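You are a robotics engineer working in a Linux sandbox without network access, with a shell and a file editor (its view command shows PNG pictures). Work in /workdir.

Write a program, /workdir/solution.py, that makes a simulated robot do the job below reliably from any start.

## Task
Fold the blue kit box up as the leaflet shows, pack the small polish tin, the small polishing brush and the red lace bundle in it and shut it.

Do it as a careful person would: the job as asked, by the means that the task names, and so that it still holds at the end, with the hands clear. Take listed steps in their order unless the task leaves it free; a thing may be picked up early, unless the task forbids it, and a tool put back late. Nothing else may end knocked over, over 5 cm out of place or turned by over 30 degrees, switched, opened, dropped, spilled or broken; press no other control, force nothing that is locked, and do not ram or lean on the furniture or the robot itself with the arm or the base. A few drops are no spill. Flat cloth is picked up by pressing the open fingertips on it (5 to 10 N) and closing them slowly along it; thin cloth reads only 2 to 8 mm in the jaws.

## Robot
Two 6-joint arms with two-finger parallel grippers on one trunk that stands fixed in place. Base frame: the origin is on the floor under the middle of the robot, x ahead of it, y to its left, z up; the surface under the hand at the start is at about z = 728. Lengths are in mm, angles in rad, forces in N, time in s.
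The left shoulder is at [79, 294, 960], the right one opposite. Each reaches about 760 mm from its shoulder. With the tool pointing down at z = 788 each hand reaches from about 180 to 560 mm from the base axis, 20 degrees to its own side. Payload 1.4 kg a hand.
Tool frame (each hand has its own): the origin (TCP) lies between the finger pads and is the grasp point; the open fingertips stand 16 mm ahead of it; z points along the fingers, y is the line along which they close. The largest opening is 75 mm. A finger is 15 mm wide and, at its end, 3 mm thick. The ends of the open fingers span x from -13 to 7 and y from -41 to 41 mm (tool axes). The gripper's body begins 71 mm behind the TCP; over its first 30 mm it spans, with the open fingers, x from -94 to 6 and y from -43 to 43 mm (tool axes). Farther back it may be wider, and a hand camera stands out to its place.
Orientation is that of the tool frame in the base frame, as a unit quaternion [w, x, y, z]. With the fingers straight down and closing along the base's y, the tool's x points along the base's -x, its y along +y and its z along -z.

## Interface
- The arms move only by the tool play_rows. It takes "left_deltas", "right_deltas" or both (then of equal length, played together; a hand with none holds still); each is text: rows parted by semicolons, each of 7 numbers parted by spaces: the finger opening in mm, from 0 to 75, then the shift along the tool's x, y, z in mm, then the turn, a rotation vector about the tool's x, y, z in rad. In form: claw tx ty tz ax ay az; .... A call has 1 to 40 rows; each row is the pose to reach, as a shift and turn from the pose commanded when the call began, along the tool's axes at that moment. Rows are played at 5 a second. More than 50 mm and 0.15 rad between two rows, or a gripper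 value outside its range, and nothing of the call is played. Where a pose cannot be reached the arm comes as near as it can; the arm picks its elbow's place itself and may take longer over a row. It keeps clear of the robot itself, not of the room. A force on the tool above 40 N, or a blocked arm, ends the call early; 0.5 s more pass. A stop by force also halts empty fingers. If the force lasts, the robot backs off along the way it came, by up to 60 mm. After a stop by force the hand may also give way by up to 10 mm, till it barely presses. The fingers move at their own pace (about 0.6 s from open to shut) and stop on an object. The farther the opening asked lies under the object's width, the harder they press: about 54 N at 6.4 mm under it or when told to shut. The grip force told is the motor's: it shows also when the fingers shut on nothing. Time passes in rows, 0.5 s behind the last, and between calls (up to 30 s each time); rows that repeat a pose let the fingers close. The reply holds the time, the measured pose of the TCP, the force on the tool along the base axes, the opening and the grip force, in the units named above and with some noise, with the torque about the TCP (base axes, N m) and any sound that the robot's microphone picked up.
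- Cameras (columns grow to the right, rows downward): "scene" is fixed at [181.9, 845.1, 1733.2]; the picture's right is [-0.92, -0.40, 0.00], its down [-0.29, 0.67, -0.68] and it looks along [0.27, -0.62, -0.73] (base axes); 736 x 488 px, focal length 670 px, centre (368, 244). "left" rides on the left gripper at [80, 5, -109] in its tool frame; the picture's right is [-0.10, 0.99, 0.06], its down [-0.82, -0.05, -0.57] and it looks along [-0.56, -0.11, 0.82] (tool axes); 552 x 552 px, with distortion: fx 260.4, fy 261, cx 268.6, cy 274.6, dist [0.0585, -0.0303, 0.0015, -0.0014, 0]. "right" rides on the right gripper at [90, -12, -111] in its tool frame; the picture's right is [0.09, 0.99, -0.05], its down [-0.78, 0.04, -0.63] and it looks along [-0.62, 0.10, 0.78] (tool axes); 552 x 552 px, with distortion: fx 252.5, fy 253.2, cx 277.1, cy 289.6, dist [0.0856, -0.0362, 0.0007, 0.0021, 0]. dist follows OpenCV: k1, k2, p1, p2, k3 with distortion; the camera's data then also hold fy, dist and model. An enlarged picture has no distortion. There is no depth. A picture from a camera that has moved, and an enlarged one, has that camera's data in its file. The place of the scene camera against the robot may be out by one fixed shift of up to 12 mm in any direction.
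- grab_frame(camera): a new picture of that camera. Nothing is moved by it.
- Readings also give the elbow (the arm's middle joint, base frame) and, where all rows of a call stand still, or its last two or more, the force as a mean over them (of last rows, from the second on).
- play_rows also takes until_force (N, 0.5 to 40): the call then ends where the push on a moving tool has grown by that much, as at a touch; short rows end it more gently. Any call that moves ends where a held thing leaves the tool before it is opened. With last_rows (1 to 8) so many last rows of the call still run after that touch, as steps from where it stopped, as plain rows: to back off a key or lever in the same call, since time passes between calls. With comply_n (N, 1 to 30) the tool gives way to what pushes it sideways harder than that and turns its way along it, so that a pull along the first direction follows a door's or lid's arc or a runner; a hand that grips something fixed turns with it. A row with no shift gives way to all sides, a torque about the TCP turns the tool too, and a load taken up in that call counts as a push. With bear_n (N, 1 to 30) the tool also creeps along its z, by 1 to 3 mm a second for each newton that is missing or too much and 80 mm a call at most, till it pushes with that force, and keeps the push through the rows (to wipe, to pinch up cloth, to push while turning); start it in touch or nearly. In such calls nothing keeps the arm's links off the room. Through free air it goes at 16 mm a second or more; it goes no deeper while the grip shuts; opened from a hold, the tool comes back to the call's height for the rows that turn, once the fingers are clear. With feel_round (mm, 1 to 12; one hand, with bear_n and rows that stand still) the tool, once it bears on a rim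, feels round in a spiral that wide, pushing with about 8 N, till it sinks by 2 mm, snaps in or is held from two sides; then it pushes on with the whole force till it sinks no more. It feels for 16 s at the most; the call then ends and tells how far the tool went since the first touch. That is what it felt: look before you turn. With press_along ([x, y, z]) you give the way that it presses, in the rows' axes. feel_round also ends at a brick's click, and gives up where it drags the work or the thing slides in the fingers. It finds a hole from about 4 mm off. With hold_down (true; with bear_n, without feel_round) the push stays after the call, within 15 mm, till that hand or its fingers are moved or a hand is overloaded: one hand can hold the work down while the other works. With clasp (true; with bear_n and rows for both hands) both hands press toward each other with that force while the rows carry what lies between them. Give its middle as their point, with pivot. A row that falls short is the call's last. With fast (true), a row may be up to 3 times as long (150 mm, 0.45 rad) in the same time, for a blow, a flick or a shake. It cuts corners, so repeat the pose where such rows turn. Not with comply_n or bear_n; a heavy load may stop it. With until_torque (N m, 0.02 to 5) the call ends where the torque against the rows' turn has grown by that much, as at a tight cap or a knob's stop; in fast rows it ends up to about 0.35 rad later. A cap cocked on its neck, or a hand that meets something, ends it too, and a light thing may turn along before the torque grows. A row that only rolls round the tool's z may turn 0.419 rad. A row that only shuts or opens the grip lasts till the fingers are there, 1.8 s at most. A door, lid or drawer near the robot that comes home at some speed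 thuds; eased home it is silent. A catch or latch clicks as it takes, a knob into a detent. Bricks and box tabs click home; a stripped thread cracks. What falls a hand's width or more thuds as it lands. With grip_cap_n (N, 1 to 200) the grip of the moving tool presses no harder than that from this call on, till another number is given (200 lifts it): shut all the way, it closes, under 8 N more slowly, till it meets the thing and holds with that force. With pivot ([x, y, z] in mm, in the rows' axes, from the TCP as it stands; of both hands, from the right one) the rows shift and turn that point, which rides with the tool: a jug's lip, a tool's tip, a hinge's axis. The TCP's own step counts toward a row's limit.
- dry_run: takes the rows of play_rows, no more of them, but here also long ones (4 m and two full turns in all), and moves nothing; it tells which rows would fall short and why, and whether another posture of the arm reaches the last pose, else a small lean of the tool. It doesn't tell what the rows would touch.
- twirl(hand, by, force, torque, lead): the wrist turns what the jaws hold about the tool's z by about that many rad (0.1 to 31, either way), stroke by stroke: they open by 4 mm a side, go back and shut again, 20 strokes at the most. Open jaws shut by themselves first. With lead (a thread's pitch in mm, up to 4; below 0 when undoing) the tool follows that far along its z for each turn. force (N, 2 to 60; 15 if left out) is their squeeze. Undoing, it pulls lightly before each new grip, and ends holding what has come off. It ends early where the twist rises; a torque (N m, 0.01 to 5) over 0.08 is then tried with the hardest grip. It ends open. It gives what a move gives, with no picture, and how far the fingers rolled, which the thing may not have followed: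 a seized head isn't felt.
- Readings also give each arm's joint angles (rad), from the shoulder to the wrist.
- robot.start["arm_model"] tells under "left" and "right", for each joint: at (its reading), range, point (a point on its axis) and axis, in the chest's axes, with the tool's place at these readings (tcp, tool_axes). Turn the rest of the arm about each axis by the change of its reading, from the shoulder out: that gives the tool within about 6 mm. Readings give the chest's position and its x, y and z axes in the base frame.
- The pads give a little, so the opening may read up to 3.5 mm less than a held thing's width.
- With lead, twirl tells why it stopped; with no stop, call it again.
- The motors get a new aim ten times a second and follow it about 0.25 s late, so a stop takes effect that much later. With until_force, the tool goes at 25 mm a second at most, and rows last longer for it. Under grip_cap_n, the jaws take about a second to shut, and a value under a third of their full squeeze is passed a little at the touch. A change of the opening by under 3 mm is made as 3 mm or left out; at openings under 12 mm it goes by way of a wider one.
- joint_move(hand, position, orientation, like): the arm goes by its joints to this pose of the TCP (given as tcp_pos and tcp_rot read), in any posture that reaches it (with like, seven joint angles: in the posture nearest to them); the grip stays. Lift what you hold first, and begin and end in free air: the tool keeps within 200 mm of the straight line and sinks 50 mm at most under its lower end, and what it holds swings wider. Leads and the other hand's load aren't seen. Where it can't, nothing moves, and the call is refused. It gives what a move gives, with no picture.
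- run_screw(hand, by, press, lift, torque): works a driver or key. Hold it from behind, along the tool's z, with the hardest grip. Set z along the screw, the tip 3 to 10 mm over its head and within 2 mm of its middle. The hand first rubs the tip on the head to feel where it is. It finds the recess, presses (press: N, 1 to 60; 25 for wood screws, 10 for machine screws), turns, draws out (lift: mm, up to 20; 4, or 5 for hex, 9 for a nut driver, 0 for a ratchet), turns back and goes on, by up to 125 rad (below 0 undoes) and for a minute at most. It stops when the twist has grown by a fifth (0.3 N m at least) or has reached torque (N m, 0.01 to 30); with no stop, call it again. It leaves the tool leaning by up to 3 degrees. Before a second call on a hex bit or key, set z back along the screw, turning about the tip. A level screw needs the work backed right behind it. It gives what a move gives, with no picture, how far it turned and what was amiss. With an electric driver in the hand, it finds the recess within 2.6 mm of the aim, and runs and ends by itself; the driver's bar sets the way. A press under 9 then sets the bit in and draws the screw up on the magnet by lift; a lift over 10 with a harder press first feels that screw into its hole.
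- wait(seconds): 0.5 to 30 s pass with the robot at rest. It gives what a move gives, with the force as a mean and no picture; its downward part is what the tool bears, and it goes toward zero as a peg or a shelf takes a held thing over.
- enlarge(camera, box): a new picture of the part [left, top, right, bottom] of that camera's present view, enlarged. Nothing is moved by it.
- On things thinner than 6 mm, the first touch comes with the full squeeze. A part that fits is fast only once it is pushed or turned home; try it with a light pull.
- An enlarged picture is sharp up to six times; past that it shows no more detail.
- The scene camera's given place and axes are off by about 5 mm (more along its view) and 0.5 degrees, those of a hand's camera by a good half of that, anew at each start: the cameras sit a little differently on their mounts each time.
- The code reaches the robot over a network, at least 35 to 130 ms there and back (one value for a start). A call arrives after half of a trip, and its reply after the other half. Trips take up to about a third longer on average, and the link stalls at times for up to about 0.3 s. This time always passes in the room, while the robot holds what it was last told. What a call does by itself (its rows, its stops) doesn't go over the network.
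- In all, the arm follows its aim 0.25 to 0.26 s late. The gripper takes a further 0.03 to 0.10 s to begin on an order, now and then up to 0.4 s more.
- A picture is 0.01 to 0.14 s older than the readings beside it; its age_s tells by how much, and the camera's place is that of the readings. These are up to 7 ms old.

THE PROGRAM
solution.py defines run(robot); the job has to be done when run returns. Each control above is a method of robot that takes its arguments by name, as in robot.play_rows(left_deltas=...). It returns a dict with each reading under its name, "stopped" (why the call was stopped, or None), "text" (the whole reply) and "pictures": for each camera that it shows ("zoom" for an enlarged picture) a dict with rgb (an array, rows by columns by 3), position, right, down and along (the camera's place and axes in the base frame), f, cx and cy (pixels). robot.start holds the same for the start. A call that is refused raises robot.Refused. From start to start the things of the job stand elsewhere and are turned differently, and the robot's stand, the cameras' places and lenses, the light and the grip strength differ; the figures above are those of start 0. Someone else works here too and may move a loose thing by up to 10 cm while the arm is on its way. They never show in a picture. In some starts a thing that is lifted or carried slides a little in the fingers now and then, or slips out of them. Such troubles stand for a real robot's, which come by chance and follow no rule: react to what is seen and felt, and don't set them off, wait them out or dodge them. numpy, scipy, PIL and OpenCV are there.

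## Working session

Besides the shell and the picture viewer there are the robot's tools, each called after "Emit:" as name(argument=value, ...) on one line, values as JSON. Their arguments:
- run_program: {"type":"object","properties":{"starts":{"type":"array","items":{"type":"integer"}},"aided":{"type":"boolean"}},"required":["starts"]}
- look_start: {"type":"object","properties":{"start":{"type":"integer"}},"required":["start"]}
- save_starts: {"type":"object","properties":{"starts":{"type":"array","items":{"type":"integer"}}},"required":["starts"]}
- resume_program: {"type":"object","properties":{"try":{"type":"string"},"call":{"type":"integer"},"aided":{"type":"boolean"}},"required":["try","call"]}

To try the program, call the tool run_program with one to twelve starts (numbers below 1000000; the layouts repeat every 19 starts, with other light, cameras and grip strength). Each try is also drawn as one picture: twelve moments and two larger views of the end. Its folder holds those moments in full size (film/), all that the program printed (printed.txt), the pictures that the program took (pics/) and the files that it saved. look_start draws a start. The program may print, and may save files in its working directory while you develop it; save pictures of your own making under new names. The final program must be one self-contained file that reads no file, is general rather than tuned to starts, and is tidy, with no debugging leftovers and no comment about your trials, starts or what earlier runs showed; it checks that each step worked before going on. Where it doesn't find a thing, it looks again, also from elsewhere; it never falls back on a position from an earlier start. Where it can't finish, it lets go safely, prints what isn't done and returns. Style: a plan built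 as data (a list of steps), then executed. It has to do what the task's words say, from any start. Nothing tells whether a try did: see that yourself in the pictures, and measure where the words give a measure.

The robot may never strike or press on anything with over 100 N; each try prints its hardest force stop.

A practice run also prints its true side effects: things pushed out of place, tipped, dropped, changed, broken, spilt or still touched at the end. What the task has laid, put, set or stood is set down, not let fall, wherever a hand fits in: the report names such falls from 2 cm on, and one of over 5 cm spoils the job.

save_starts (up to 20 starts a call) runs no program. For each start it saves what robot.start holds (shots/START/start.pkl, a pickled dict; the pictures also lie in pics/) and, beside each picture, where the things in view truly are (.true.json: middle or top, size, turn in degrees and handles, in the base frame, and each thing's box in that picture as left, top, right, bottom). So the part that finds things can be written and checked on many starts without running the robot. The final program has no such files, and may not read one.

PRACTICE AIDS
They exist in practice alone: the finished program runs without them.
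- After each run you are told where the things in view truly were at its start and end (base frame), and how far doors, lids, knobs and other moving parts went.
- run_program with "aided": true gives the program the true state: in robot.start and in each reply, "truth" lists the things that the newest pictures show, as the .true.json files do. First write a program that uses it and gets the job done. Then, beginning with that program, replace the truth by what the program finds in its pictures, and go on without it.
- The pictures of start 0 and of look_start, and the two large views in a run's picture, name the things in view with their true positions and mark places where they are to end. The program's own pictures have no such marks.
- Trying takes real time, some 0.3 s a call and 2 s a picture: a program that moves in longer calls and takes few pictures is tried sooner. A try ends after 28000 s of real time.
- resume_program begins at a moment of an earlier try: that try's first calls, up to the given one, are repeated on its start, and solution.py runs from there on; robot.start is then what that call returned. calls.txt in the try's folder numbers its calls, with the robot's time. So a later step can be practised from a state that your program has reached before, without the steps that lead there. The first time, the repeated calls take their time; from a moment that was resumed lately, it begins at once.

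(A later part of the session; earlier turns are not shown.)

```bash
cd /workdir && mkdir -p bak/e && cp src/*.py bak/e/ && cat src/a_core.py src/b_box.py
```

```text
"""Folds a flat mailer box, packs three shoe-care things in it and shuts it."""
from collections import Counter
from contextlib import contextmanager, suppress
from dataclasses import dataclass, field, replace
from itertools import product

import cv2
import numpy as np
from scipy.linalg import block_diag
from scipy.spatial.transform import Rotation

LEFT, RIGHT = HANDS = ('left', 'right')
OTHER = {LEFT: RIGHT, RIGHT: LEFT}
SIDE = {LEFT: 1.0, RIGHT: -1.0}
X, Y, Z = np.eye(3)


class Failed(Exception):
    """A step did not have the effect that it should have."""


class Slipped(Failed):
    """A move ended because something has left the jaws."""


# ---------------------------------------------------------------- geometry

def vec(*values):
    return np.array(values, float)


def unit(v):
    return np.asarray(v, float) / np.linalg.norm(v)


def exp(turn):
    return cv2.Rodrigues(np.asarray(turn, float))[0]


def log(matrix):
    return Rotation.from_matrix(matrix).as_rotvec()


def rot(axis, degrees):
    return exp(unit(axis) * np.radians(degrees))


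def wrap(degrees):
    return (degrees + 180) % 360 - 180


def limit(v, size):
    return v * min(1.0, size / (np.linalg.norm(v) + 1e-9))


# -------------------------------------------------------------------- arms

LEFT_FOOT = vec(60, 300, 960)
TIP = 16.0                                  # from the TCP to the fingertips
CAMERA = vec(85, 0, -126)                   # from the fingertips, in tool axes
WRIST_TO_TIP = vec(44, 0, 166.3 + TIP)
DOWN = np.diag([-1.0, 1.0, -1.0])
STIFFNESS = vec(80, 80, 80, 10, 10, 10) * 1e3               # N mm / rad
FRICTION = vec([6.5, 21, 10, 13, 10, 11], [5.5, 21, 17, 13, 11, 11]) * 1e-3
JOINT_LOW = vec(-2.0, -1.5, 0.38, -1.53, -1.53, -2.05)
JOINT_HIGH = vec(2.0, 2.0, 3.04, 1.53, 1.53, 2.05)

# What parts the readings from the true pose, and the spread of each part.
OFFSET, LASH, SAG, GAIN, MOUNT, LENS = (slice(i, i + 6) for i in range(0, 36, 6))
ERROR_SPREAD = np.r_[[.03] * 6, [.001] * 6, .002, .002, .002, .015, .015, .02, [.012] * 6,
                     8, 8, 8, .008, .008, .008, 2.5, 2.5, 2.5, .005, .005, .005]
ERROR_MEAN = np.r_[[0] * 6, -.0026, -.001, 0, -.0005, -.001, -.001, [0] * 24]


@dataclass
class Goal:
    """Where the point between the fingertips is to be, and what it is to press with."""
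    tip: np.ndarray
    axes: np.ndarray
    gap: float
    force: np.ndarray = field(default_factory=lambda: np.zeros(3))

    @property
    def tcp(self):
        return self.tip - TIP * self.axes[:, 2]

    def steps_to(self, other, step, turn):
        return 1 + int(max(np.linalg.norm(other.tip - self.tip) / step, np.linalg.norm(other.force - self.force) / 2,
                           np.linalg.norm(log(self.axes.T @ other.axes)) / turn))

    def towards(self, other, share):
        return Goal(self.tip + (other.tip - self.tip) * share,
                    self.axes @ exp(log(self.axes.T @ other.axes) * share), other.gap,
                    self.force + (other.force - self.force) * share)

    def shifted(self, by=0):
        return replace(self, tip=self.tip + by, force=np.zeros(3))

    def drawn_back(self, by):
        return self.shifted(-by * self.axes[:, 2])

    def raised_to(self, level):
        return self.shifted(Z * max(0, level - self.tip[2]))


class Arm:
    """One arm's kinematics, its calibration and what it was last told."""

    def __init__(self, name, reply):
        self.name, self.side = name, SIDE[name]
        self.foot = LEFT_FOOT * (1, self.side, 1)
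        self.error = ERROR_MEAN.copy()
        self.friction = FRICTION.copy()
        self.sense = np.zeros(6)
        self.read(reply)
        self.command = Goal(*self.forward(self.joints), self.gap)
        self.goal = Goal(*self.pose(), float(np.clip(self.gap, 0, 75)))

    def read(self, reply):
        self.posture = [float(angle) for angle in reply[self.name + '_joint angles']]
        q, s = self.posture, self.side
        self.joints = vec(-s * q[0], q[1], q[3], q[4], s * (q[5] - np.pi / 2), s * q[6])
        self.gap = reply[self.name + '_opening']

    def chain(self, q):
        """A point on each joint's axis, the axes, and the pose of the fingertips."""
        swing = exp(Z * q[0])
        shoulder = self.foot + swing @ vec(20, 0, 0)
        elbow = shoulder + swing @ exp(Y * q[1]) @ vec(0, 0, 264)
        cuff = elbow + swing @ exp(Y * (q[1] + q[2] - np.pi / 2)) @ vec(245, 0, 60)
        pitch = swing @ exp(Y * (q[1] + q[2] + q[3] - np.pi))
        wrist = cuff - 74 * pitch[:, 2]
        axes = pitch @ exp(X * q[4]) @ exp(Z * q[5]) @ DOWN
        return (np.array([self.foot, shoulder, elbow, cuff, wrist, wrist]),
                np.array([Z, swing[:, 1], swing[:, 1], swing[:, 1], pitch[:, 0], -axes[:, 2]]),
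                wrist + axes @ WRIST_TO_TIP, axes)

    def forward(self, q):
        return self.chain(q)[2:]

    def inverse(self, tip, axes):
        wrist = tip - axes @ WRIST_TO_TIP - self.foot
        swing = np.arctan2(wrist[1], wrist[0])
        back = exp(-Z * swing)
        m = back @ axes @ DOWN
        pitch = np.arctan2(m[0, 2], m[2, 2])
        x, _, z = back @ wrist + exp(Y * pitch) @ vec(0, 0, 74) - vec(20, 0, 0)
        upper, fore = 264, np.hypot(245, 60)
        bend = np.arccos(np.clip((x * x + z * z - upper ** 2 - fore ** 2) / (2 * upper * fore), -1, 1))
        lift = np.arctan2(x, z) - np.arctan2(fore * np.sin(bend), upper + fore * np.cos(bend))
        elbow = bend + np.arctan2(60, 245)
        return vec(swing, lift, elbow, pitch + np.pi - lift - elbow,
                   -np.arcsin(np.clip(m[1, 2], -1, 1)), np.arctan2(m[1, 0], m[1, 1]))

    def jacobian(self, q):
        points, directions, tip, _ = self.chain(q)
        return np.cross(directions, tip - points).T

    def causes(self, q, sense):
        """What each joint's misreading grows with: nothing, direction, load and angle."""
        p, directions, _, axes = self.chain(q)
        masses = [(1, 1.47, (p[1] + p[2]) / 2), (2, .98, (p[2] + p[3]) / 2), (3, .47, p[4]),
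                  (4, .4, p[4]), (5, .7, p[4] + axes @ vec(10, 0, 85))]
        load = sum((np.cross(at - p, -.00981 * kg * Z) * directions).sum(1) * (np.arange(6) <= link)
                   for link, kg, at in masses)
        return np.array([np.ones(6), sense, load, q - vec(-.6 * self.side, .6, 1.6, .5, 0, 0)])

    def misreading(self, q, sense):
        return (self.causes(q, sense) * self.error[:24].reshape(4, 6)).sum(0)

    def pose(self, q=None, sense=None):
        """The true pose of the fingertips at these readings (the latest, if none are given)."""
        q, sense = (self.joints, self.sense) if q is None else (q, sense)
        tip, axes = self.forward(q + self.misreading(q, sense))
        shift, turn = self.error[MOUNT][:3], exp(self.error[MOUNT][3:])
        return self.foot + shift + turn @ (tip - self.foot), turn @ axes

    def sensitivity(self, q, sense, point):
        """How a point on the hand shifts and turns with each of the errors."""
        points, directions, _, axes = self.chain(q)
        joints, one, none = np.c_[np.cross(directions, point - points), directions].T, np.eye(3), np.zeros((3, 3))
        return np.hstack([joints * cause for cause in self.causes(q, sense)]
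                         + [np.block([[one, np.cross(one, point - self.foot).T, axes, none], [none, one, none, axes]])])

    def solve(self, goal):
        """The readings at which the fingertips truly are at the goal."""
        shift, turn = self.error[MOUNT][:3], exp(self.error[MOUNT][3:])
        q = self.inverse(self.foot + turn.T @ (goal.tip - self.foot - shift), turn.T @ goal.axes)
        return q - self.misreading(q - self.error[OFFSET], self.sense)

    def strain(self, goal):
        """0 where the goal is reached with ease; grows as joints near their ends or the hand the robot's body."""
        q = self.solve(goal)
        return (100 * np.maximum(np.maximum(q - JOINT_HIGH, JOINT_LOW - q) + (0, 0, .15, .06, .06, .06), 0).sum()
                + max(12 - body_clearance(self.balls(goal)), 0))

    def eased(self, goal):
        """The goal, with the hand leaning back as far as the wrist needs it to."""
        for _ in range(12):
            q = self.solve(goal)
            if q[3] < JOINT_HIGH[3] - .05 and q[2] > JOINT_LOW[2] + .1:
                break
            goal = replace(goal, axes=rot(exp(Z * q[0]) @ Y, -3) @ goal.axes)
        return goal

    def compliance(self):
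        """How far the fingertips give way to a force."""
        j = self.jacobian(self.joints)
        return j / STIFFNESS @ j.T

    def lag(self):
        return self.goal.tip - self.pose()[0]

    def orders(self, goals):
        """Poses to command so that the soft, sticking joints follow the goals."""
        last, out = self.solve(self.goal), []
        for goal in goals:
            q = self.solve(goal)
            self.sense = np.clip(self.sense + (q - last) / .002, -1, 1)
            last = q = self.solve(goal)
            lead = (self.friction[0] * (1 + self.sense) - self.friction[1] * (1 - self.sense)) / 2
            order = q + lead + goal.force @ self.jacobian(q) / STIFFNESS
            out.append(Goal(*self.forward(np.clip(order, JOINT_LOW, JOINT_HIGH)), goal.gap))
        return out

    def rows(self, orders):
        origin, axes = self.command.tcp, self.command.axes
        return ';'.join(' '.join(f'{v:.5f}' for v in (np.clip(order.gap, 0, 75), *(order.tcp - origin) @ axes, *log(axes.T @ order.axes)))
                        for order in orders)

    def learn_friction(self):
        """After a free move: how far each joint came to rest short of its order."""
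        short = (self.inverse(self.command.tip, self.command.axes) - self.joints) * self.sense
        for j in np.flatnonzero(np.abs(self.sense) == 1):
            way = int(self.sense[j] < 0)
            self.friction[way, j] += .3 * np.clip(short[j] - self.friction[way, j], -.006, .006)

    def balls(self, goal):
        """Spheres (x, y, z, radius) that cover the hand and the arm."""
        half = goal.gap / 2
        local = [(-44, 0, -131, 35), (-44, 0, -181, 36), (20, 0, -124, 12), (55, 0, -131, 12), (90, 0, -134, 24)]
        for s in (1, -1):
            local += [(-3, s * (half + 2), -8, 8), (-12, s * (half + 4), -31, 14), (-25, s * (half + 4), -61, 22),
                      (-80, s * (half + 6), -76, 14), (-15, s * 30, -91, 25), (-70, s * 30, -91, 25)]
        local = np.array(local)
        p, directions = self.chain(self.inverse(goal.tip, goal.axes))[:2]
        links = [p[4] + 60 * directions[4], (p[3] + p[4]) / 2, *np.linspace(p[3], p[2], 7)]
        return np.r_[np.c_[local[:, :3] @ goal.axes.T + goal.tip, local[:, 3]], np.c_[links, [36] * 9],
                     np.c_[np.linspace(p[2], p[1], 6)[:4], [48] * 4]]


def body_clearance(balls):
    """The room between spheres and the plate that the arms stand on."""
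    ahead, off = balls[:, 0] - 170, np.maximum(792 - balls[:, 2], balls[:, 2] - 864)
    return (np.hypot(np.maximum(ahead, 0), np.maximum(off, 0)) - balls[:, 3]).min()


def clearance(a, b):
    return (np.linalg.norm(a[:, None, :3] - b[None, :, :3], axis=2) - a[:, None, 3] - b[None, :, 3]).min(initial=1000)


def subdivide(starts, paths, step, turn):
    """Cuts the hands' paths into short steps, as many for one hand as for the other."""
    fine = {hand: [starts[hand]] for hand in paths}
    for i in range(max(map(len, paths.values()))):
        legs = {hand: (fine[hand][-1], path[min(i, len(path) - 1)]) for hand, path in paths.items()}
        count = max(a.steps_to(b, step, turn) for a, b in legs.values())
        for hand, (a, b) in legs.items():
            fine[hand] += [a.towards(b, (k + 1) / count) for k in range(count)]
    return {hand: path[1:] for hand, path in fine.items()}


class Rig:
    """Moves both arms in true base-frame coordinates."""

    def __init__(self, robot):
        self.robot = robot
        self.arms = {hand: Arm(hand, robot.start) for hand in HANDS}
        self.clicks = 0

    def read(self, reply):
        for arm in self.arms.values():
            arm.read(reply)
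        self.clicks += reply['text'].count('click')
        return reply

    def wait(self, seconds):
        self.read(self.robot.wait(seconds=seconds))

    def move(self, paths, step=20, turn=.08, hold=1):
        """Takes each hand through its list of goals; the hands keep in step."""
        orders = {}
        for hand, path in subdivide({hand: arm.goal for hand, arm in self.arms.items()}, paths, step, turn).items():
            orders[hand] = self.arms[hand].orders(path)
            orders[hand] += orders[hand][-1:] * hold
            self.arms[hand].goal = path[-1]
        rows = subdivide({hand: arm.command for hand, arm in self.arms.items()}, orders, 46, .145)
        for first in range(0, max(map(len, rows.values())), 40):
            self.play({hand: rows[hand][first:first + 40] for hand in rows})

    def play(self, rows):
        reply = self.read(self.robot.play_rows(**{hand + '_deltas': self.arms[hand].rows(rows[hand]) for hand in rows}))
        short = [line for line in reply['text'].splitlines() if 'out of reach' in line]
        for hand, path in rows.items():
            self.arms[hand].command = path[-1]
        if reply['stopped'] or short:
            for arm in self.arms.values():
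                arm.command = Goal(*arm.forward(arm.joints), arm.goal.gap)
                arm.goal = Goal(*arm.pose(), arm.goal.gap)
            self.realign()
            why = reply['stopped'] or short[0]
            raise (Slipped if 'left the tool' in why else Failed)(f'a move was cut short ({why})')

    def travel(self, goals, level, hold=2):
        """Takes the hands up to a level, across with the wrists turning the way they can, and down to the goals."""
        paths = {}
        for hand, goal in goals.items():
            arm = self.arms[hand]
            start, end = (arm.eased(g.raised_to(level)) for g in (arm.goal, goal))
            postures = np.linspace(arm.inverse(start.tip, start.axes), arm.inverse(end.tip, end.axes), 4)
            paths[hand] = [arm.eased(Goal(tip, arm.forward(q)[1], gap)) for tip, q, gap in
                           zip(np.linspace(start.tip, end.tip, 4), postures, [start.gap] + [end.gap] * 3)] + [goal]
        self.move(paths, step=28, turn=.12, hold=hold)

    def realign(self):
        """After a stop the commanded poses are known only roughly; joint moves set them afresh."""
        for hand, arm in self.arms.items():
            with suppress(self.robot.Refused):
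                self.read(self.robot.joint_move(hand=hand, position=arm.command.tcp.tolist(), like=arm.posture,
                                                orientation=np.roll(Rotation.from_matrix(arm.command.axes).as_quat(), 1).tolist()))


# ----------------------------------------------------------- the box's shape
#
# Box frame: the origin is on the table under the middle of the floor, X runs along
# the front wall to the right, Y from the front wall to the lid, and Z is up.

CARD = 3.0
BLANK_MIDDLE = vec(0, 54, 0)


def flipped(outline):
    return [(-x, y) for x, y in reversed(outline)]


def symmetric(half):
    return half + flipped(half)


def cut_blank():
    """For each panel: the panel it hangs on, a point on the crease, its axis, and the convex outline."""
    panels = {
        'floor': (None, (0, 0), X, symmetric([(96.5, -66.5), (96.5, 66.5)])),
        'front wall': ('floor', (0, -66.5), -X, symmetric([(98, -111.5), (98, -66.5)])),
        'wall top': ('front wall', (0, -111.5), -X, symmetric([(94, -118.5), (94, -111.5)])),
        'inner wall': ('wall top', (0, -118.5), -X, symmetric([(90.3, -160.6), (94, -118.5)])),
        'back wall': ('floor', (0, 66.5), X, symmetric([(96.5, 66.5), (96.5, 111.5)])),
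        'lid': ('back wall', (0, 111.5), X, symmetric([(92.3, 111.5), (92.3, 234.5)])),
        'flap': ('lid', (0, 234.5), X, symmetric([(87, 234.5), (76, 270.8)]))}
    for hand, drawn in (RIGHT, list), (LEFT, flipped):
        s, side = -SIDE[hand], hand + ' side'
        panels.update({
            side: ('floor', (96.5 * s, 0), -s * Y, drawn([(96.5, -63.5), (141.5, -63.5), (141.5, 63.5), (96.5, 63.5)])),
            hand + ' front ear': (side, (0, -63.2), -X, drawn(
                [(99.6, -121.3), (129.5, -121.3), (139.7, -102), (139.7, -63.2), (99.6, -63.2)])),
            hand + ' back ear': (side, (0, 63.2), X, drawn(
                [(99.6, 63.2), (139.7, 63.2), (139.7, 96), (129.5, 115.3), (99.6, 115.3)])),
            hand + ' wing': ('lid', (92.3 * s, 0), -s * Y, drawn(
                [(92.3, 118), (98, 119.5), (104, 123), (110, 128.5), (116, 136), (129, 159), (129, 213.5),
                 (92.3, 227.5)])),
            hand + ' tab': ('inner wall', (0, -160.6), -X, drawn([(36, -160.6), (38, -163.6), (68, -163.6), (70, -160.6)]))})
    return panels


class Panel:
    """One rigid piece of the blank, with points spread along the rims of its two faces."""

    def __init__(self, parent, point, axis, outline):
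        self.parent, self.point, self.axis = parent, vec(*point, CARD / 2), axis
        corners = np.c_[outline, np.zeros(len(outline))]
        runs = np.roll(corners, -1, 0) - corners
        self.corners = np.r_[corners, corners + CARD * Z]
        self.normals = np.array([np.cross(unit(run), Z) for run in runs])
        self.bounds = (self.normals * corners).sum(1)
        rim = [(corner + run * (k + .5) / count + z * Z, unit(run))
               for corner, run in zip(corners, runs) for count in [int(np.linalg.norm(run) / 5)]
               for k in range(count) for z in (0, CARD)]
        self.rim, self.tangents = map(np.array, zip(*rim))

    def covers(self, points):
        return (points @ self.normals.T <= self.bounds).all(-1)


PANELS = {name: Panel(*data) for name, data in cut_blank().items()}
CREASES = [name for name in PANELS if name != 'floor' and not name.endswith('tab')]
ON_CREASE = {name: np.any([other.covers(panel.rim + .5 * np.cross(panel.tangents, Z)) for key, other in PANELS.items()
                           if key == panel.parent or other.parent == name], 0) for name, panel in PANELS.items()}


def lineage(name):
    """The creases that move a panel."""
    return [] if name == 'floor' else lineage(PANELS[name].parent) + [name]


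class Box:
    """Where the box stands and how far each crease is folded, in degrees."""

    def __init__(self, origin, yaw, angles=None):
        self.origin, self.yaw = np.array(origin, float), yaw
        self.angles = dict(angles or dict.fromkeys(CREASES, 0.0))

    @property
    def axes(self):
        return rot(Z, self.yaw)

    @property
    def middle(self):
        return self.origin + self.axes @ BLANK_MIDDLE

    def spread(self, points):
        """Points on the table, from the box frame to the base frame."""
        return points @ self.axes[:2, :2].T + self.origin[:2]

    def is_near(self, other, shift, turn):
        return np.linalg.norm((self.origin - other.origin)[:2]) < shift and abs(wrap(self.yaw - other.yaw)) < turn

    def with_middle(self, middle, yaw):
        return Box(middle - rot(Z, yaw) @ BLANK_MIDDLE, wrap(yaw), self.angles)

    def frames(self):
        """For each panel the turn and the shift that take it from the drawing to the base frame."""
        frames = {None: (self.axes, self.origin)}
        for name, panel in PANELS.items():
            turn, shift = frames[panel.parent]
            fold = rot(panel.axis, self.angles.get(name, 0))
            frames[name] = turn @ fold, shift + turn @ (panel.point - fold @ panel.point)
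        del frames[None]
        return frames

    def solids(self):
        return [PANELS[name].corners @ turn.T + shift for name, (turn, shift) in self.frames().items()]

    def raised_card(self):
        """Spheres (x, y, z, radius) all over the panels that stand off the table."""
        rims = [PANELS[name].rim[::5] @ turn.T + shift for name, (turn, shift) in self.frames().items()]
        points = np.concatenate([share * rim + (1 - share) * rim.mean(0) for rim in rims for share in (1, .7, .35)])
        return np.c_[points, np.full(len(points), CARD / 2)][points[:, 2] > self.origin[2] + 10]

    def cast(self, eye, targets):
        """How far toward each target the card is first met (1 is there), and whether on a blue face."""
        nearest, blue = np.full(targets.shape[:-1], np.inf), np.zeros(targets.shape[:-1], bool)
        for name, (turn, shift) in self.frames().items():
            start, rays = (eye - shift) @ turn, (targets - eye) @ turn
            for z in (0, CARD):
                far = (z - start[2]) / (rays[..., 2] + 1e-12)
                hit = PANELS[name].covers(start + rays * far[..., None]) & (far > 0) & (far < nearest)
                nearest[hit], blue[hit] = far[hit], (z > 0) == (start[2] > 0)
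        return nearest, blue

    def edges(self, view, names=PANELS):
        """Where a view should show blue end: points, the way out of the blue, panels, and whether no card lies beyond."""
        frames, eye = self.frames(), view.camera()[0]
        points = np.concatenate([PANELS[n].rim @ frames[n][0].T + frames[n][1] for n in names])
        tangents = np.concatenate([PANELS[n].tangents @ frames[n][0].T for n in names])
        creased = np.concatenate([ON_CREASE[n] for n in names])
        owners = np.concatenate([[n] * len(PANELS[n].rim) for n in names])
        across = np.cross(tangents, points - eye)
        across *= (np.linalg.norm(points - eye, axis=1) / np.linalg.norm(across, axis=1) / view.focal[0])[:, None]
        nearest, blue = self.cast(eye, points + vec(-2.2, -.7, 0, .7, 2.2)[:, None, None] * across)
        blue |= creased & (np.abs(nearest - 1) < .02)
        bare = np.where(creased, np.isinf(nearest), ~blue)
        sign = (blue[:2].all(0) & bare[3:].all(0)) * 1.0 - (blue[3:].all(0) & bare[:2].all(0))
        pixels = view.project(points)
        keep = (sign != 0) & (nearest[2] > .99) & (sample(view.free, pixels) > .99)
        points, across = points[keep], (sign[:, None] * across)[keep]
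        out = view.project(points + across) - pixels[keep]
        return points, out / np.linalg.norm(out, axis=1)[:, None], owners[keep], np.isinf(self.cast(eye, points + 7 * across)[0])
```

```bash
cd /workdir && cat src/c_view.py src/d_things.py
```

```text
# ---------------------------------------------------------------- pictures

def sample(image, pixels):
    """The image at these pixel positions, 0 outside it."""
    if not pixels.size:
        return np.zeros(pixels.shape[:-1])
    grid = pixels.astype(np.float32).reshape(-1, pixels.shape[-2], 2)
    return cv2.remap(image, grid, None, cv2.INTER_LINEAR).reshape(pixels.shape[:-1] + image.shape[2:])


def blur(image, sigma):
    return cv2.GaussianBlur(image.astype(np.float32), (0, 0), sigma)


def fill(image, points, value=1):
    cv2.fillConvexPoly(image, cv2.convexHull(np.rint(np.clip(points, -4000, 4000) * 8).astype(np.int32)), value, shift=3)


class Grid:
    """A square raster over the table; columns run along the base's x, rows along its y."""

    def __init__(self, middle, reach, cell):
        self.cell, self.corner = cell, np.asarray(middle[:2], float) - reach
        steps = [np.arange(0, 2 * r, cell) for r in np.broadcast_to(reach, 2)]
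        self.xy = np.stack(np.meshgrid(*steps), -1) + self.corner
        self.shape = self.xy.shape[:2]

    def at(self, z):
        return np.dstack([self.xy, np.full(self.shape, z)])

    def cells(self, points):
        return (points[..., :2] - self.corner) / self.cell

    def paint(self, solids):
        image = np.zeros(self.shape, np.float32)
        for solid in solids:
            fill(image, self.cells(solid))
        return image


class View:
    """A hand camera's picture, with the arm's readings at that moment."""

    def __init__(self, picture, arm, other):
        self.arm, self.joints, self.sense = arm, arm.joints, arm.sense
        tip, axes = arm.forward(arm.joints)
        self.eye = (picture['position'] - tip) @ axes
        self.lens = axes.T @ np.array([picture[k] for k in ('right', 'down', 'along')]).T
        self.focal, self.centre = vec(picture['f'], picture.get('fy', picture['f'])), vec(picture['cx'], picture['cy']) - .5
        self.distortion = picture.get('dist', np.zeros(5))
        self.wobble = np.zeros(6)           # this picture's own error of pose
        self.rgb = blur(picture['rgb'], .7)
        self.free = self.unhidden(other)
        red, blue = self.rgb[..., 0], self.rgb[..., 2]
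        tint = np.log((blue + 4) / (red + 4))
        seen = tint[self.free > 0]
        card = np.clip(np.median(seen[seen > np.percentile(seen, 99) - .3]), .5, 1.1)
        wood = np.median(np.r_[seen[seen < card - .9], card - 1.2])
        self.tint = ((tint - wood) / (card - wood)).astype(np.float32)      # 0 on wood, 1 on card
        self.card_or_wood = np.interp(self.tint, (.2, .4, .55, .7), (-1, 0, 0, 1)) * self.free
        self.near_blue = cv2.dilate(self.tint, np.ones((5, 5)))
        self.blueness = (blue - np.exp(wood) * red).astype(np.float32)

    def unhidden(self, other):
        """1 where the picture shows neither this hand nor the other arm."""
        free, half = np.ones(self.rgb.shape[:2], np.float32), self.arm.gap / 2
        finger = [(5, -1, 1), (5, 4, 1), (-6, -1, 1), (-6, 4, 1), (9, -2, -30), (8, 14, -40), (6, -4, -80), (6, 26, -80),
                  (-60, -2, -68), (-60, 24, -68)]
        parts = [[(x, s * (half + y), z) for x, y, z in finger] for s in (1, -1)]
        parts += [[(x, y, z) for x in (8, -94) for y in (-62, 0, 62) for z in (-76, -150)]]
        for part in parts:
            fill(free, self.pixels((part - self.eye) @ self.lens), 0)
        eye, axes = self.camera()
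        for *middle, radius in other.balls(Goal(*other.pose(), other.gap)):
            local = (middle - eye) @ axes
            if local[2] > radius:
                ring = np.array([rot(local, a) @ unit(np.cross(local, X)) for a in range(0, 360, 30)])
                fill(free, self.pixels(local + (radius + 6) * ring), 0)
        return cv2.erode(free, np.ones((9, 9)), borderValue=0)

    def camera(self):
        tip, axes = self.arm.pose(self.joints, self.sense)
        error = self.arm.error[LENS]
        return (tip + axes @ (self.eye + error[:3]) + self.wobble[:3],
                exp(self.wobble[3:]) @ axes @ exp(error[3:]) @ self.lens)

    def pixels(self, local):
        k1, k2, p1, p2, k3 = self.distortion
        x, y = np.moveaxis(local[..., :2] / np.maximum(local[..., 2:], 1), -1, 0)
        r = np.minimum(x * x + y * y, 2.6)
        gain, near = 1 + k1 * r + k2 * r ** 2 + k3 * r ** 3, r < 2.6
        return self.centre + self.focal * np.stack([x * gain + near * (2 * p1 * x * y + p2 * (r + 2 * x * x)),
                                                    y * gain + near * (2 * p2 * x * y + p1 * (r + 2 * y * y))], -1)

    def project(self, points):
        eye, axes = self.camera()
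        return self.pixels((points - eye) @ axes)

    def shadow(self, points, z):
        """Where the lines of sight through the points meet the level z."""
        eye = self.camera()[0]
        return eye + (points - eye) * (eye[2] - z) / np.maximum(eye[2] - points[..., 2:], 20)

    def find_edges(self, pixels, out, reach):
        """How far along its way out the blue ends near each pixel, and whether it does."""
        steps = np.arange(-reach - 2.5, reach + 2.6, .5)
        lines = pixels[:, None] + out[:, None] * steps[:, None]
        blue, tint, free = (sample(image, lines) for image in (self.blueness, self.tint, self.free))
        drop = (blue[:, 2:-6] - blue[:, 6:-2]) / (np.abs(blue[:, :-8]) + 8)
        real = (tint[:, :-8] > .65) & (tint[:, :-8] - tint[:, 7:-1] > .22) & (tint[:, 7:-1] < .68) & (free[:, 8:] > .5)
        merit = (drop * real * (1 - .5 * (steps[4:-4] / reach) ** 2))[:, 1:-1]
        row, best = np.arange(len(pixels)), merit.argmax(1) + 1
        before, peak, after = (drop[row, best + k] for k in (-1, 0, 1))
        nudge = np.clip((before - after) / (2 * (before - 2 * peak + after) - 1e-6), -1, 1)
        return steps[4:-4][best] + .5 * nudge, merit[row, best - 1] > .15


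# ------------------------------------------------------------ finding the box

WOBBLE = vec(.4, .4, .4, .002, .002, .002)


def match_silhouette(box, views, reach, turns):
    """The box, shifted and turned so that it covers most blue and least else in the views."""
    grid = Grid(box.origin, reach + 290, 5)
    stencil, best = Grid(box.origin, 290, 5), (-np.inf, box)
    maps = [sample(np.interp(v.tint, (.2, .45, .65, .85), (-1, -.2, -.2, 1)).astype(np.float32) * v.free,
                   v.project(grid.at(box.origin[2]))) for v in views]
    for turn in turns:
        turned = Box(box.origin, wrap(box.yaw + turn), box.angles)
        solids = turned.solids()
        cuts = np.cumsum([len(solid) for solid in solids])[:-1]
        score = sum(cv2.matchTemplate(
            image, stencil.paint(np.split(v.shadow(np.concatenate(solids), box.origin[2]), cuts)), cv2.TM_CCORR)
            for v, image in zip(views, maps))
        _, top, _, cell = cv2.minMaxLoc(score)
        if top > best[0]:
            turned.origin[:2] += vec(*cell) * grid.cell - reach
            best = top, turned
    return best[1], best[0] * grid.cell ** 2


def support(box, views, names=PANELS, reach=2):
    """Counts the edge points of these panels: due, seen, missed on the silhouette, and without any blue near."""
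    counts = np.zeros(4)
    for view in views:
        points, out, _, outermost = box.edges(view, names)
        pixels = view.project(points)
        met = view.find_edges(pixels, out, reach)[1]
        counts += len(points), met.sum(), (outermost & ~met).sum(), (sample(view.near_blue, pixels) < .55).sum()
    return counts


def covered_blue(box, view):
    """How many more pixels of card than of wood lie within the box's silhouette."""
    silhouette = np.zeros(view.free.shape, np.uint8)
    for solid in box.solids():
        fill(silhouette, view.project(solid))
    return view.card_or_wood[silhouette > 0].sum()


def merit(box, views, names=PANELS, reach=2):
    return support(box, views, names, reach) @ (-.1, .8, -.5, -1) + .02 * sum(covered_blue(box, view) for view in views)


def scan_crease(box, views, crease, reluctance):
    """If the views do not bear out the crease's angle, sets it to the one that they bear out best."""
    names, guess, merits = [n for n in PANELS if crease in lineage(n)], box.angles[crease], {}
    due, met = support(box, views, names)[:2]
    if met < .7 * due - 3:
        for box.angles[crease] in np.arange(-24, 125, 4):
            merits[box.angles[crease]] = merit(box, views, names, 3) - reluctance * abs(box.angles[crease] - guess)
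        box.angles[crease] = float(max(merits, key=merits.get))


class Fit:
    """Least squares over the box, each view's wobble and, if asked for, the errors of both arms."""

    def __init__(self, box, views, spread, doubts=None):
        self.box, self.views = box, views
        self.arms = list(doubts or ())
        blocks = [np.diag(np.r_[spread] ** 2.0), *(doubts or {}).values()]
        blocks += [np.diag((WOBBLE if doubts else 2 * WOBBLE) ** 2)] * len(views)
        ends = np.cumsum([len(block) for block in blocks])
        self.parts = {key: slice(a, b) for key, a, b in zip([box, *self.arms, *views], [0, *ends], ends)}
        self.prior = self.weight = block_diag(*map(np.linalg.inv, blocks))
        self.change = np.zeros(ends[-1])

    def slopes(self, view, points, out, owners):
        """How far each point moves along its way in the picture, for each unknown."""
        pixels = view.project(points + np.r_[np.zeros((1, 3)), .01 * np.eye(3)][:, None])
        pull = 100 * ((pixels[1:] - pixels[0]) * out).sum(-1).T
        slopes, frames = np.zeros((len(points), len(self.change))), self.box.frames()
        slopes[:, :3], slopes[:, 3] = pull, np.radians(np.cross(points - self.box.origin, pull)[:, 2])
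        for k, crease in enumerate(CREASES):
            (turn, shift), panel = frames[crease], PANELS[crease]
            moved = np.isin(owners, [n for n in PANELS if crease in lineage(n)])
            slopes[:, 4 + k] = moved * np.radians(np.cross(points - turn @ panel.point - shift, pull) @ turn @ panel.axis)
        slopes[:, self.parts[view]] = -np.c_[pull, np.cross(points - view.camera()[0], pull)]
        if self.arms:
            slopes[:, self.parts[view.arm]] = slopes[:, self.parts[view]] @ view.arm.sensitivity(view.joints, view.sense, view.camera()[0])
        return slopes

    def solve(self, slopes, misses, scale):
        """One robust step that moves the points by their misses."""
        slopes, misses, step = np.concatenate(slopes), np.concatenate(misses), np.zeros(len(self.change))
        for width in (3 * scale, 1.5 * scale, scale, scale):
            weighted = slopes.T * (.1 / width ** 2 / (1 + ((misses - slopes @ step) / width) ** 2) ** 2)
            self.weight = self.prior + weighted @ slopes
            step = np.linalg.solve(self.weight, weighted @ misses - self.prior @ self.change)
        self.apply(step)

    def apply(self, step):
        self.change = self.change + step
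        self.box.origin, self.box.yaw = self.box.origin + step[:3], self.box.yaw + step[3]
        for crease, more in zip(CREASES, step[4:]):
            self.box.angles[crease] += more
        for arm in self.arms:
            arm.error = arm.error + step[self.parts[arm]]
        for view in self.views:
            view.wobble = view.wobble + step[self.parts[view]]

    def undo(self):
        self.apply(-self.change)

    def doubt(self, arm):
        return np.linalg.inv(self.weight)[self.parts[arm], self.parts[arm]]

    def touch(self, arm, height):
        """Takes in that the fingertips now stand this high over the table."""
        tip, slope = arm.pose()[0], np.zeros(len(self.change))
        slope[2] = -1
        slope[self.parts[arm]][:LENS.start] = arm.sensitivity(arm.joints, arm.sense, tip)[2, :LENS.start]
        self.weight = self.weight + np.outer(slope, slope) / .3 ** 2
        self.apply(np.linalg.solve(self.weight, slope) * (self.box.origin[2] + height - tip[2]) / .3 ** 2)

    def pull_to(self, sightings):
        """Roughly brings the box to where each view by itself shows it."""
        aims = {view: view.project(np.concatenate(seen.solids())) for view, seen in sightings.items()}
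        for _ in range(4):
            slopes, misses = [], []
            for view, aim in aims.items():
                keep = sample(view.free, aim) > .5
                points = np.concatenate(self.box.solids())[keep]
                for way in np.eye(2):
                    slopes.append(self.slopes(view, points, way, np.array(['floor'] * len(points))))
                    misses.append((aim[keep] - view.project(points)) @ way)
            self.solve(slopes, misses, max(8, np.abs(np.concatenate(misses)).mean()))

    def follow_edges(self, reaches):
        for reach in reaches:
            slopes, misses = [], []
            for view in self.views:
                points, out, owners, _ = self.box.edges(view)
                miss, met = view.find_edges(view.project(points), out, reach)
                slopes.append(self.slopes(view, points[met], out[met], owners[met]))
                misses.append(miss[met])
            self.solve(slopes, misses, max(reach / 4, .7))


def fit_blank(guess, views, doubts, z_spread):
    """Fits the flat blank, which lies near the guess, together with the errors of the arms."""
    sightings = {view: match_silhouette(guess, [view], 60, range(-12, 13, 3)) for view in views}
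    sightings = {view: box for view, (box, area) in sightings.items() if area > 9000}
    fit = Fit(guess, list(sightings), [300, 300, z_spread, 60] + [.01] * len(CREASES), doubts)
    if sightings:
        fit.pull_to(sightings)
        fit.follow_edges((16, 12, 8, 5, 3, 3))
    return fit


def find_blank(views, doubts, z):
    """The fit of the flat blank, wherever and whichever way round it lies."""
    first = match_silhouette(Box((420, 0, z), 0), views, 320, range(0, 360, 6))[0]
    second = match_silhouette(first.with_middle(first.middle, first.yaw + 180), views, 60, range(-12, 13, 6))[0]
    merits = []
    for guess in first, second:
        fit = fit_blank(guess, views, doubts, 8)
        merits.append(support(guess, views)[1])
        fit.undo()
    if max(merits) < 200:
        raise Failed('the flat box is not seen')
    return fit_blank((first, second)[np.argmax(merits)], views, doubts, 8)


def refit_box(box, views, loose=(), locked=()):
    """The box, drawn onto the edges near it."""
    box = Box(box.origin, box.yaw, box.angles)
    for view in views:
        view.wobble = np.zeros(6)
    spreads = [10 if crease in loose else .01 if crease in locked else 4 for crease in CREASES]
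    Fit(box, views, [6, 6, .3, 3] + spreads).follow_edges((10, 7, 5, 3, 3))
    return box


def measure_box(last, views, expected, locked):
    """The box as the views show it: folded as expected, as before or sprung half way back; in its place or moved."""
    fits = []
    for moved, shares in (False, (0, 1)), (False, (.55,)), (True, (0, 1)):
        for share in shares if expected else shares[1:]:
            guess = Box(last.origin, last.yaw, {crease: angle + share * (expected.get(crease, angle) - angle)
                                                for crease, angle in last.angles.items()})
            if moved:
                guess = match_silhouette(guess, views, 150, range(-69, 70, 3))[0]
            box = refit_box(guess, views, expected, locked)
            fits.append(Box(box.origin, box.yaw, box.angles))
            for crease in [crease for crease in CREASES if crease not in locked]:
                scan_crease(box, views, crease, .04 if crease in expected else .15)
            fits.append(refit_box(box, views, (), locked))
        best = max(fits[::-1], key=lambda fit: merit(fit, views))
        due, met = support(best, views)[:2]
        if met > max(.75 * due, 100):
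            break
    return best if met > max(.45 * due, 100) else None


# ------------------------------------------------- finding the things to pack

def ring(size, off, count):
    """Points round an upright capsule of this length and width, by so much outside its outline."""
    radius, half = size[1] / 2, (size[0] - size[1]) / 2
    along = np.arange(count // 2) / (count // 2) * (np.pi * radius + 2 * half)
    angle = np.minimum(along / radius, np.pi)
    x = half - np.maximum(along - np.pi * radius, 0) + (radius + off) * np.sin(angle)
    return np.r_[(side := np.c_[x, -(radius + off) * np.cos(angle)]), -side]


def weakest(values, share):
    """The mean of the smallest values along the first axis."""
    return np.sort(values, axis=0)[:int(share * len(values))].mean(0)


def standing_out(probe, size):
    """A patch of one hue that all round is lighter than what lies beside it, or differs from that in hue."""
    inner, outer = (np.array([probe('light', spots), 3 * probe('red', spots), 1.5 * probe('yellow', spots)])
                    for spots in (ring(size, -3, 24), ring(size, 5, 24)))
    lighter, hue_step = inner[0] - outer[0], inner[1:] - outer[1:]
    usual = hue_step.mean(1, keepdims=True)
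    edge = np.clip(lighter, 0, .4) + np.minimum((hue_step * usual).sum(0) / (np.linalg.norm(usual, axis=0) + 1e-6), .4)
    return weakest(edge, .2) - .15 * inner[1:].std(1).sum(0)


def tin_likeness(probe, size):
    """A disc full of lettering, with a pale ring and a dark rim, on plain wood; or one that glares or lies on the card."""
    busy = weakest(probe('busy', np.r_[ring(size, -5, 12), ring(size, -17, 6)]), .5)
    rim, pale = (probe('light', ring(size, off, 16)) for off in (-.5, -4.3))
    lettered = (4 * (busy - weakest(probe('busy', ring(size, 19, 16)), .85)) + weakest(pale - rim, .8) / 2
                + np.minimum(weakest(probe('light', ring(size, 13, 16)) - rim, .6), .15))
    return np.maximum(lettered, standing_out(probe, size))


def brush_likeness(probe, size):
    """A wooden back, seen whole or, if the brush has toppled, as a strip beside the dark bristles."""
    whole, strip = (standing_out(probe, part) - np.maximum(weakest(probe('tint', ring(part, -5, 12)), .6), 0)
                    for part in (size, (size[0], 14)))
    one, middle, other = (probe('light', [(x, y) for x in range(-30, 31, 12)]) for y in (-11, 0, 11))
    return np.maximum(whole, np.minimum(strip, np.maximum(weakest(middle - one, .5), weakest(middle - other, .5)) - .3))


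def laces_likeness(probe, size):
    """Two red ends with a white band between them."""
    ends = probe('red', [(x, y) for x in (-27, -20, 20, 27) for y in (-8, 8)] + [(-35, 0), (35, 0)])
    band = probe('red', [(x, y) for x in (-8, 8) for y in (-8, 8)])
    return weakest(ends, .7) - np.maximum(probe('red', ring(size, 6, 16)).mean(0), band.mean(0) + .2)


@dataclass(frozen=True)
class Thing:
    name: str
    size: tuple
    likeness: callable
    least: float            # the likeness under which it counts as not seen
    column: float           # where along the box it is packed

    @property
    def round(self):
        return self.size[0] == self.size[1]


TIN = Thing('polish tin', (51, 51, 19), tin_likeness, .15, 0)
BRUSH = Thing('polishing brush', (86, 30, 22), brush_likeness, .12, 55)
LACES = Thing('lace bundle', (80, 27, 18), laces_likeness, .3, 55)
THINGS = LACES, BRUSH, TIN


def likeness_maps(thing, views, grid, z, headings):
    """How much each cell looks like the thing at each heading, over the views that see it from above."""
    margin = int(60 / grid.cell) + 1
    rows, columns = grid.shape
    reach = (vec(columns, rows) / 2 + margin) * grid.cell
    wide = Grid(grid.corner - margin * grid.cell + reach, reach, grid.cell)
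    total, weights = np.zeros((2, len(headings), rows, columns))
    for view in views:
        pixels, eye = view.project(wide.at(z + thing.size[2] - 3)), view.camera()[0]
        steep = np.clip((eye[2] - z) / np.linalg.norm(eye - grid.at(z), axis=-1) - .55, 0, 1) ** 2 * 5
        if not steep.any():
            continue
        red, green, blue = np.moveaxis(np.log(blur(sample(view.rgb, pixels), 1.3 / grid.cell) + 6), -1, 0)
        maps = {'light': green, 'yellow': (red + green) / 2 - blue, 'red': red - green,
                'tint': sample(view.tint, pixels), 'free': sample(view.free, pixels),
                'busy': blur(np.minimum(np.hypot(*np.gradient(green)) / grid.cell, .06), 3 / grid.cell)}
        for k, heading in enumerate(headings):
            def probe(kind, spots):
                spots = np.asarray(spots) @ rot(Z, heading)[:2, :2].T / grid.cell + margin + vec(columns - 1, rows - 1) / 2
                return np.array([cv2.getRectSubPix(maps[kind], (columns, rows), tuple(spot)) for spot in spots])
            weight = steep * (probe('free', ring(thing.size, 3, 12)) > .5).all(0)
            total[k] += weight * thing.likeness(probe, thing.size)
            weights[k] += weight
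    return total / (weights + .008 * len(views))


@dataclass
class Place:
    """The middle of a thing's underside, and the heading of its long side."""
    at: np.ndarray
    heading: float
    boxed: bool = False

    def outline(self, thing, margin=0):
        return ring(thing.size, margin, 20) @ rot(Z, self.heading)[:2, :2].T + self.at[:2]


def find_thing(thing, views, grid, z, allowed=True):
    """Where on the grid the views show the thing, or None."""
    headings = np.arange(0, 180, 180 if thing.round else 10)
    for _ in range(2):
        maps = likeness_maps(thing, views, grid, z, headings) * allowed
        k, *cell = np.unravel_index(maps.argmax(), maps.shape)
        place = Place(vec(*grid.xy[tuple(cell)], z), headings[k])
        grid, headings, allowed = Grid(place.at, 6, 1), place.heading + np.arange(-8, 9, 2), True
    return place if maps.max() > thing.least else None


def find_things(views, box, known):
    """The known places, and those of the other things that the views show outside the box."""
    grid, places = Grid((490, 20), vec(310, 570), 3), dict(known)
    tray = [box.solids()[0]] if box.angles['front wall'] > 45 else []
    in_reach = np.linalg.norm(np.abs(grid.xy) - LEFT_FOOT[:2], axis=-1) < 650
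    for thing in [thing for thing in THINGS if thing not in known]:
        taken = tray + [place.outline(other) for other, place in places.items()]
        place = find_thing(thing, views, grid, box.origin[2], in_reach & (distance_to(grid.paint(taken), grid) > 10))
        if place:
            places[thing] = place
    return places


def find_in_box(thing, views, box, others):
    """Where the views show the thing on the box's floor, beside the others' outlines, or None."""
    grid = Grid(box.origin, 90, 3)
    allowed = grid.paint([box.spread(symmetric([(80, -45), (80, 50)]))]) * (distance_to(grid.paint(others), grid) > 9)
    place = find_thing(replace(thing, least=thing.least + .04), views, grid, box.origin[2] + CARD, allowed)
    return place and replace(place, boxed=True)


def distance_to(mask, grid):
    """How far each cell lies outside the mask; below 0 inside it."""
    return grid.cell * sum(sign * np.minimum(cv2.distanceTransform(np.uint8(part), cv2.DIST_L2, 5), 200)
                           for sign, part in ((1, mask == 0), (-1, mask != 0)))


class TableMap:
    """How far each spot lies inside the table's edge, from what has to stay put, and from what may be tall."""
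    grid = Grid((540, 0), vec(370, 620), 2.5)

    def __init__(self, views, box, places):
        grid = self.grid
        points, weights, lines, woods = grid.at(box.origin[2] + 4), [], [], []
        for view in views:
            pixels, eye = view.project(points), view.camera()[0]
            seen = cv2.erode(sample(view.free, pixels), np.ones((9, 9))) > .99
            weights.append(seen * np.clip((eye[2] - points[..., 2]) / np.linalg.norm(eye - points, axis=-1) - .4, 0, .25))
            light = np.log(blur(sample(view.rgb, pixels)[..., 0], .6) + 8)
            line = np.maximum(cv2.morphologyEx(light, cv2.MORPH_BLACKHAT, np.ones((7, 7))), 1.3 * np.hypot(*np.gradient(light)))
            lines.append(np.minimum(cv2.dilate(line, np.ones((3, 3))), .4))
            woods.append(sample(view.tint, pixels) < .2)
        line, wood = ((np.array(weights) * values).sum(0) / (sum(weights) + .01) for values in (lines, woods))
        loose = self.away_from(box.solids() + [place.outline(thing, 10) for thing, place in places.items()]) < 12
        _, marks, sizes, _ = cv2.connectedComponentsWithStats(np.uint8((line > .13) & ~loose))
        lengths = sizes[:, 2:4].max(1) * grid.cell
        outlined = (marks > 0) & (lengths > 32)[marks]
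        outlined |= grid.paint([grid.xy[marks == k] for k in np.flatnonzero((lengths > 32) & (lengths < 230))]) > 0
        bare = cv2.morphologyEx(np.uint8((wood > .6) & ~outlined | loose), cv2.MORPH_OPEN, np.ones((5, 5)))
        regions = cv2.connectedComponents(bare, connectivity=4)[1]
        bare = regions == regions[tuple(np.rint(grid.cells(box.middle)[::-1]).astype(int))]
        self.inland = -distance_to(grid.paint([grid.xy[bare & (wood > .6)]]), grid)
        self.room = distance_to((self.inland > 15) & (grid.xy[..., 0] > 215) & ~bare, grid)
        self.headroom = distance_to(cv2.morphologyEx(np.uint8((wood < .6) & ~loose), cv2.MORPH_OPEN, np.ones((11, 11))), grid)

    def away_from(self, outlines):
        return distance_to(self.grid.paint(outlines), self.grid)

    def short(self, distances, points, least):
        """By how much the worst point of each set falls short of the least distance."""
        cells = np.clip(np.rint(self.grid.cells(points)).astype(int), 0, np.subtract(self.grid.shape[::-1], 1))
        return np.maximum(least - distances[cells[..., 1], cells[..., 0]], 0).max(-1)
```

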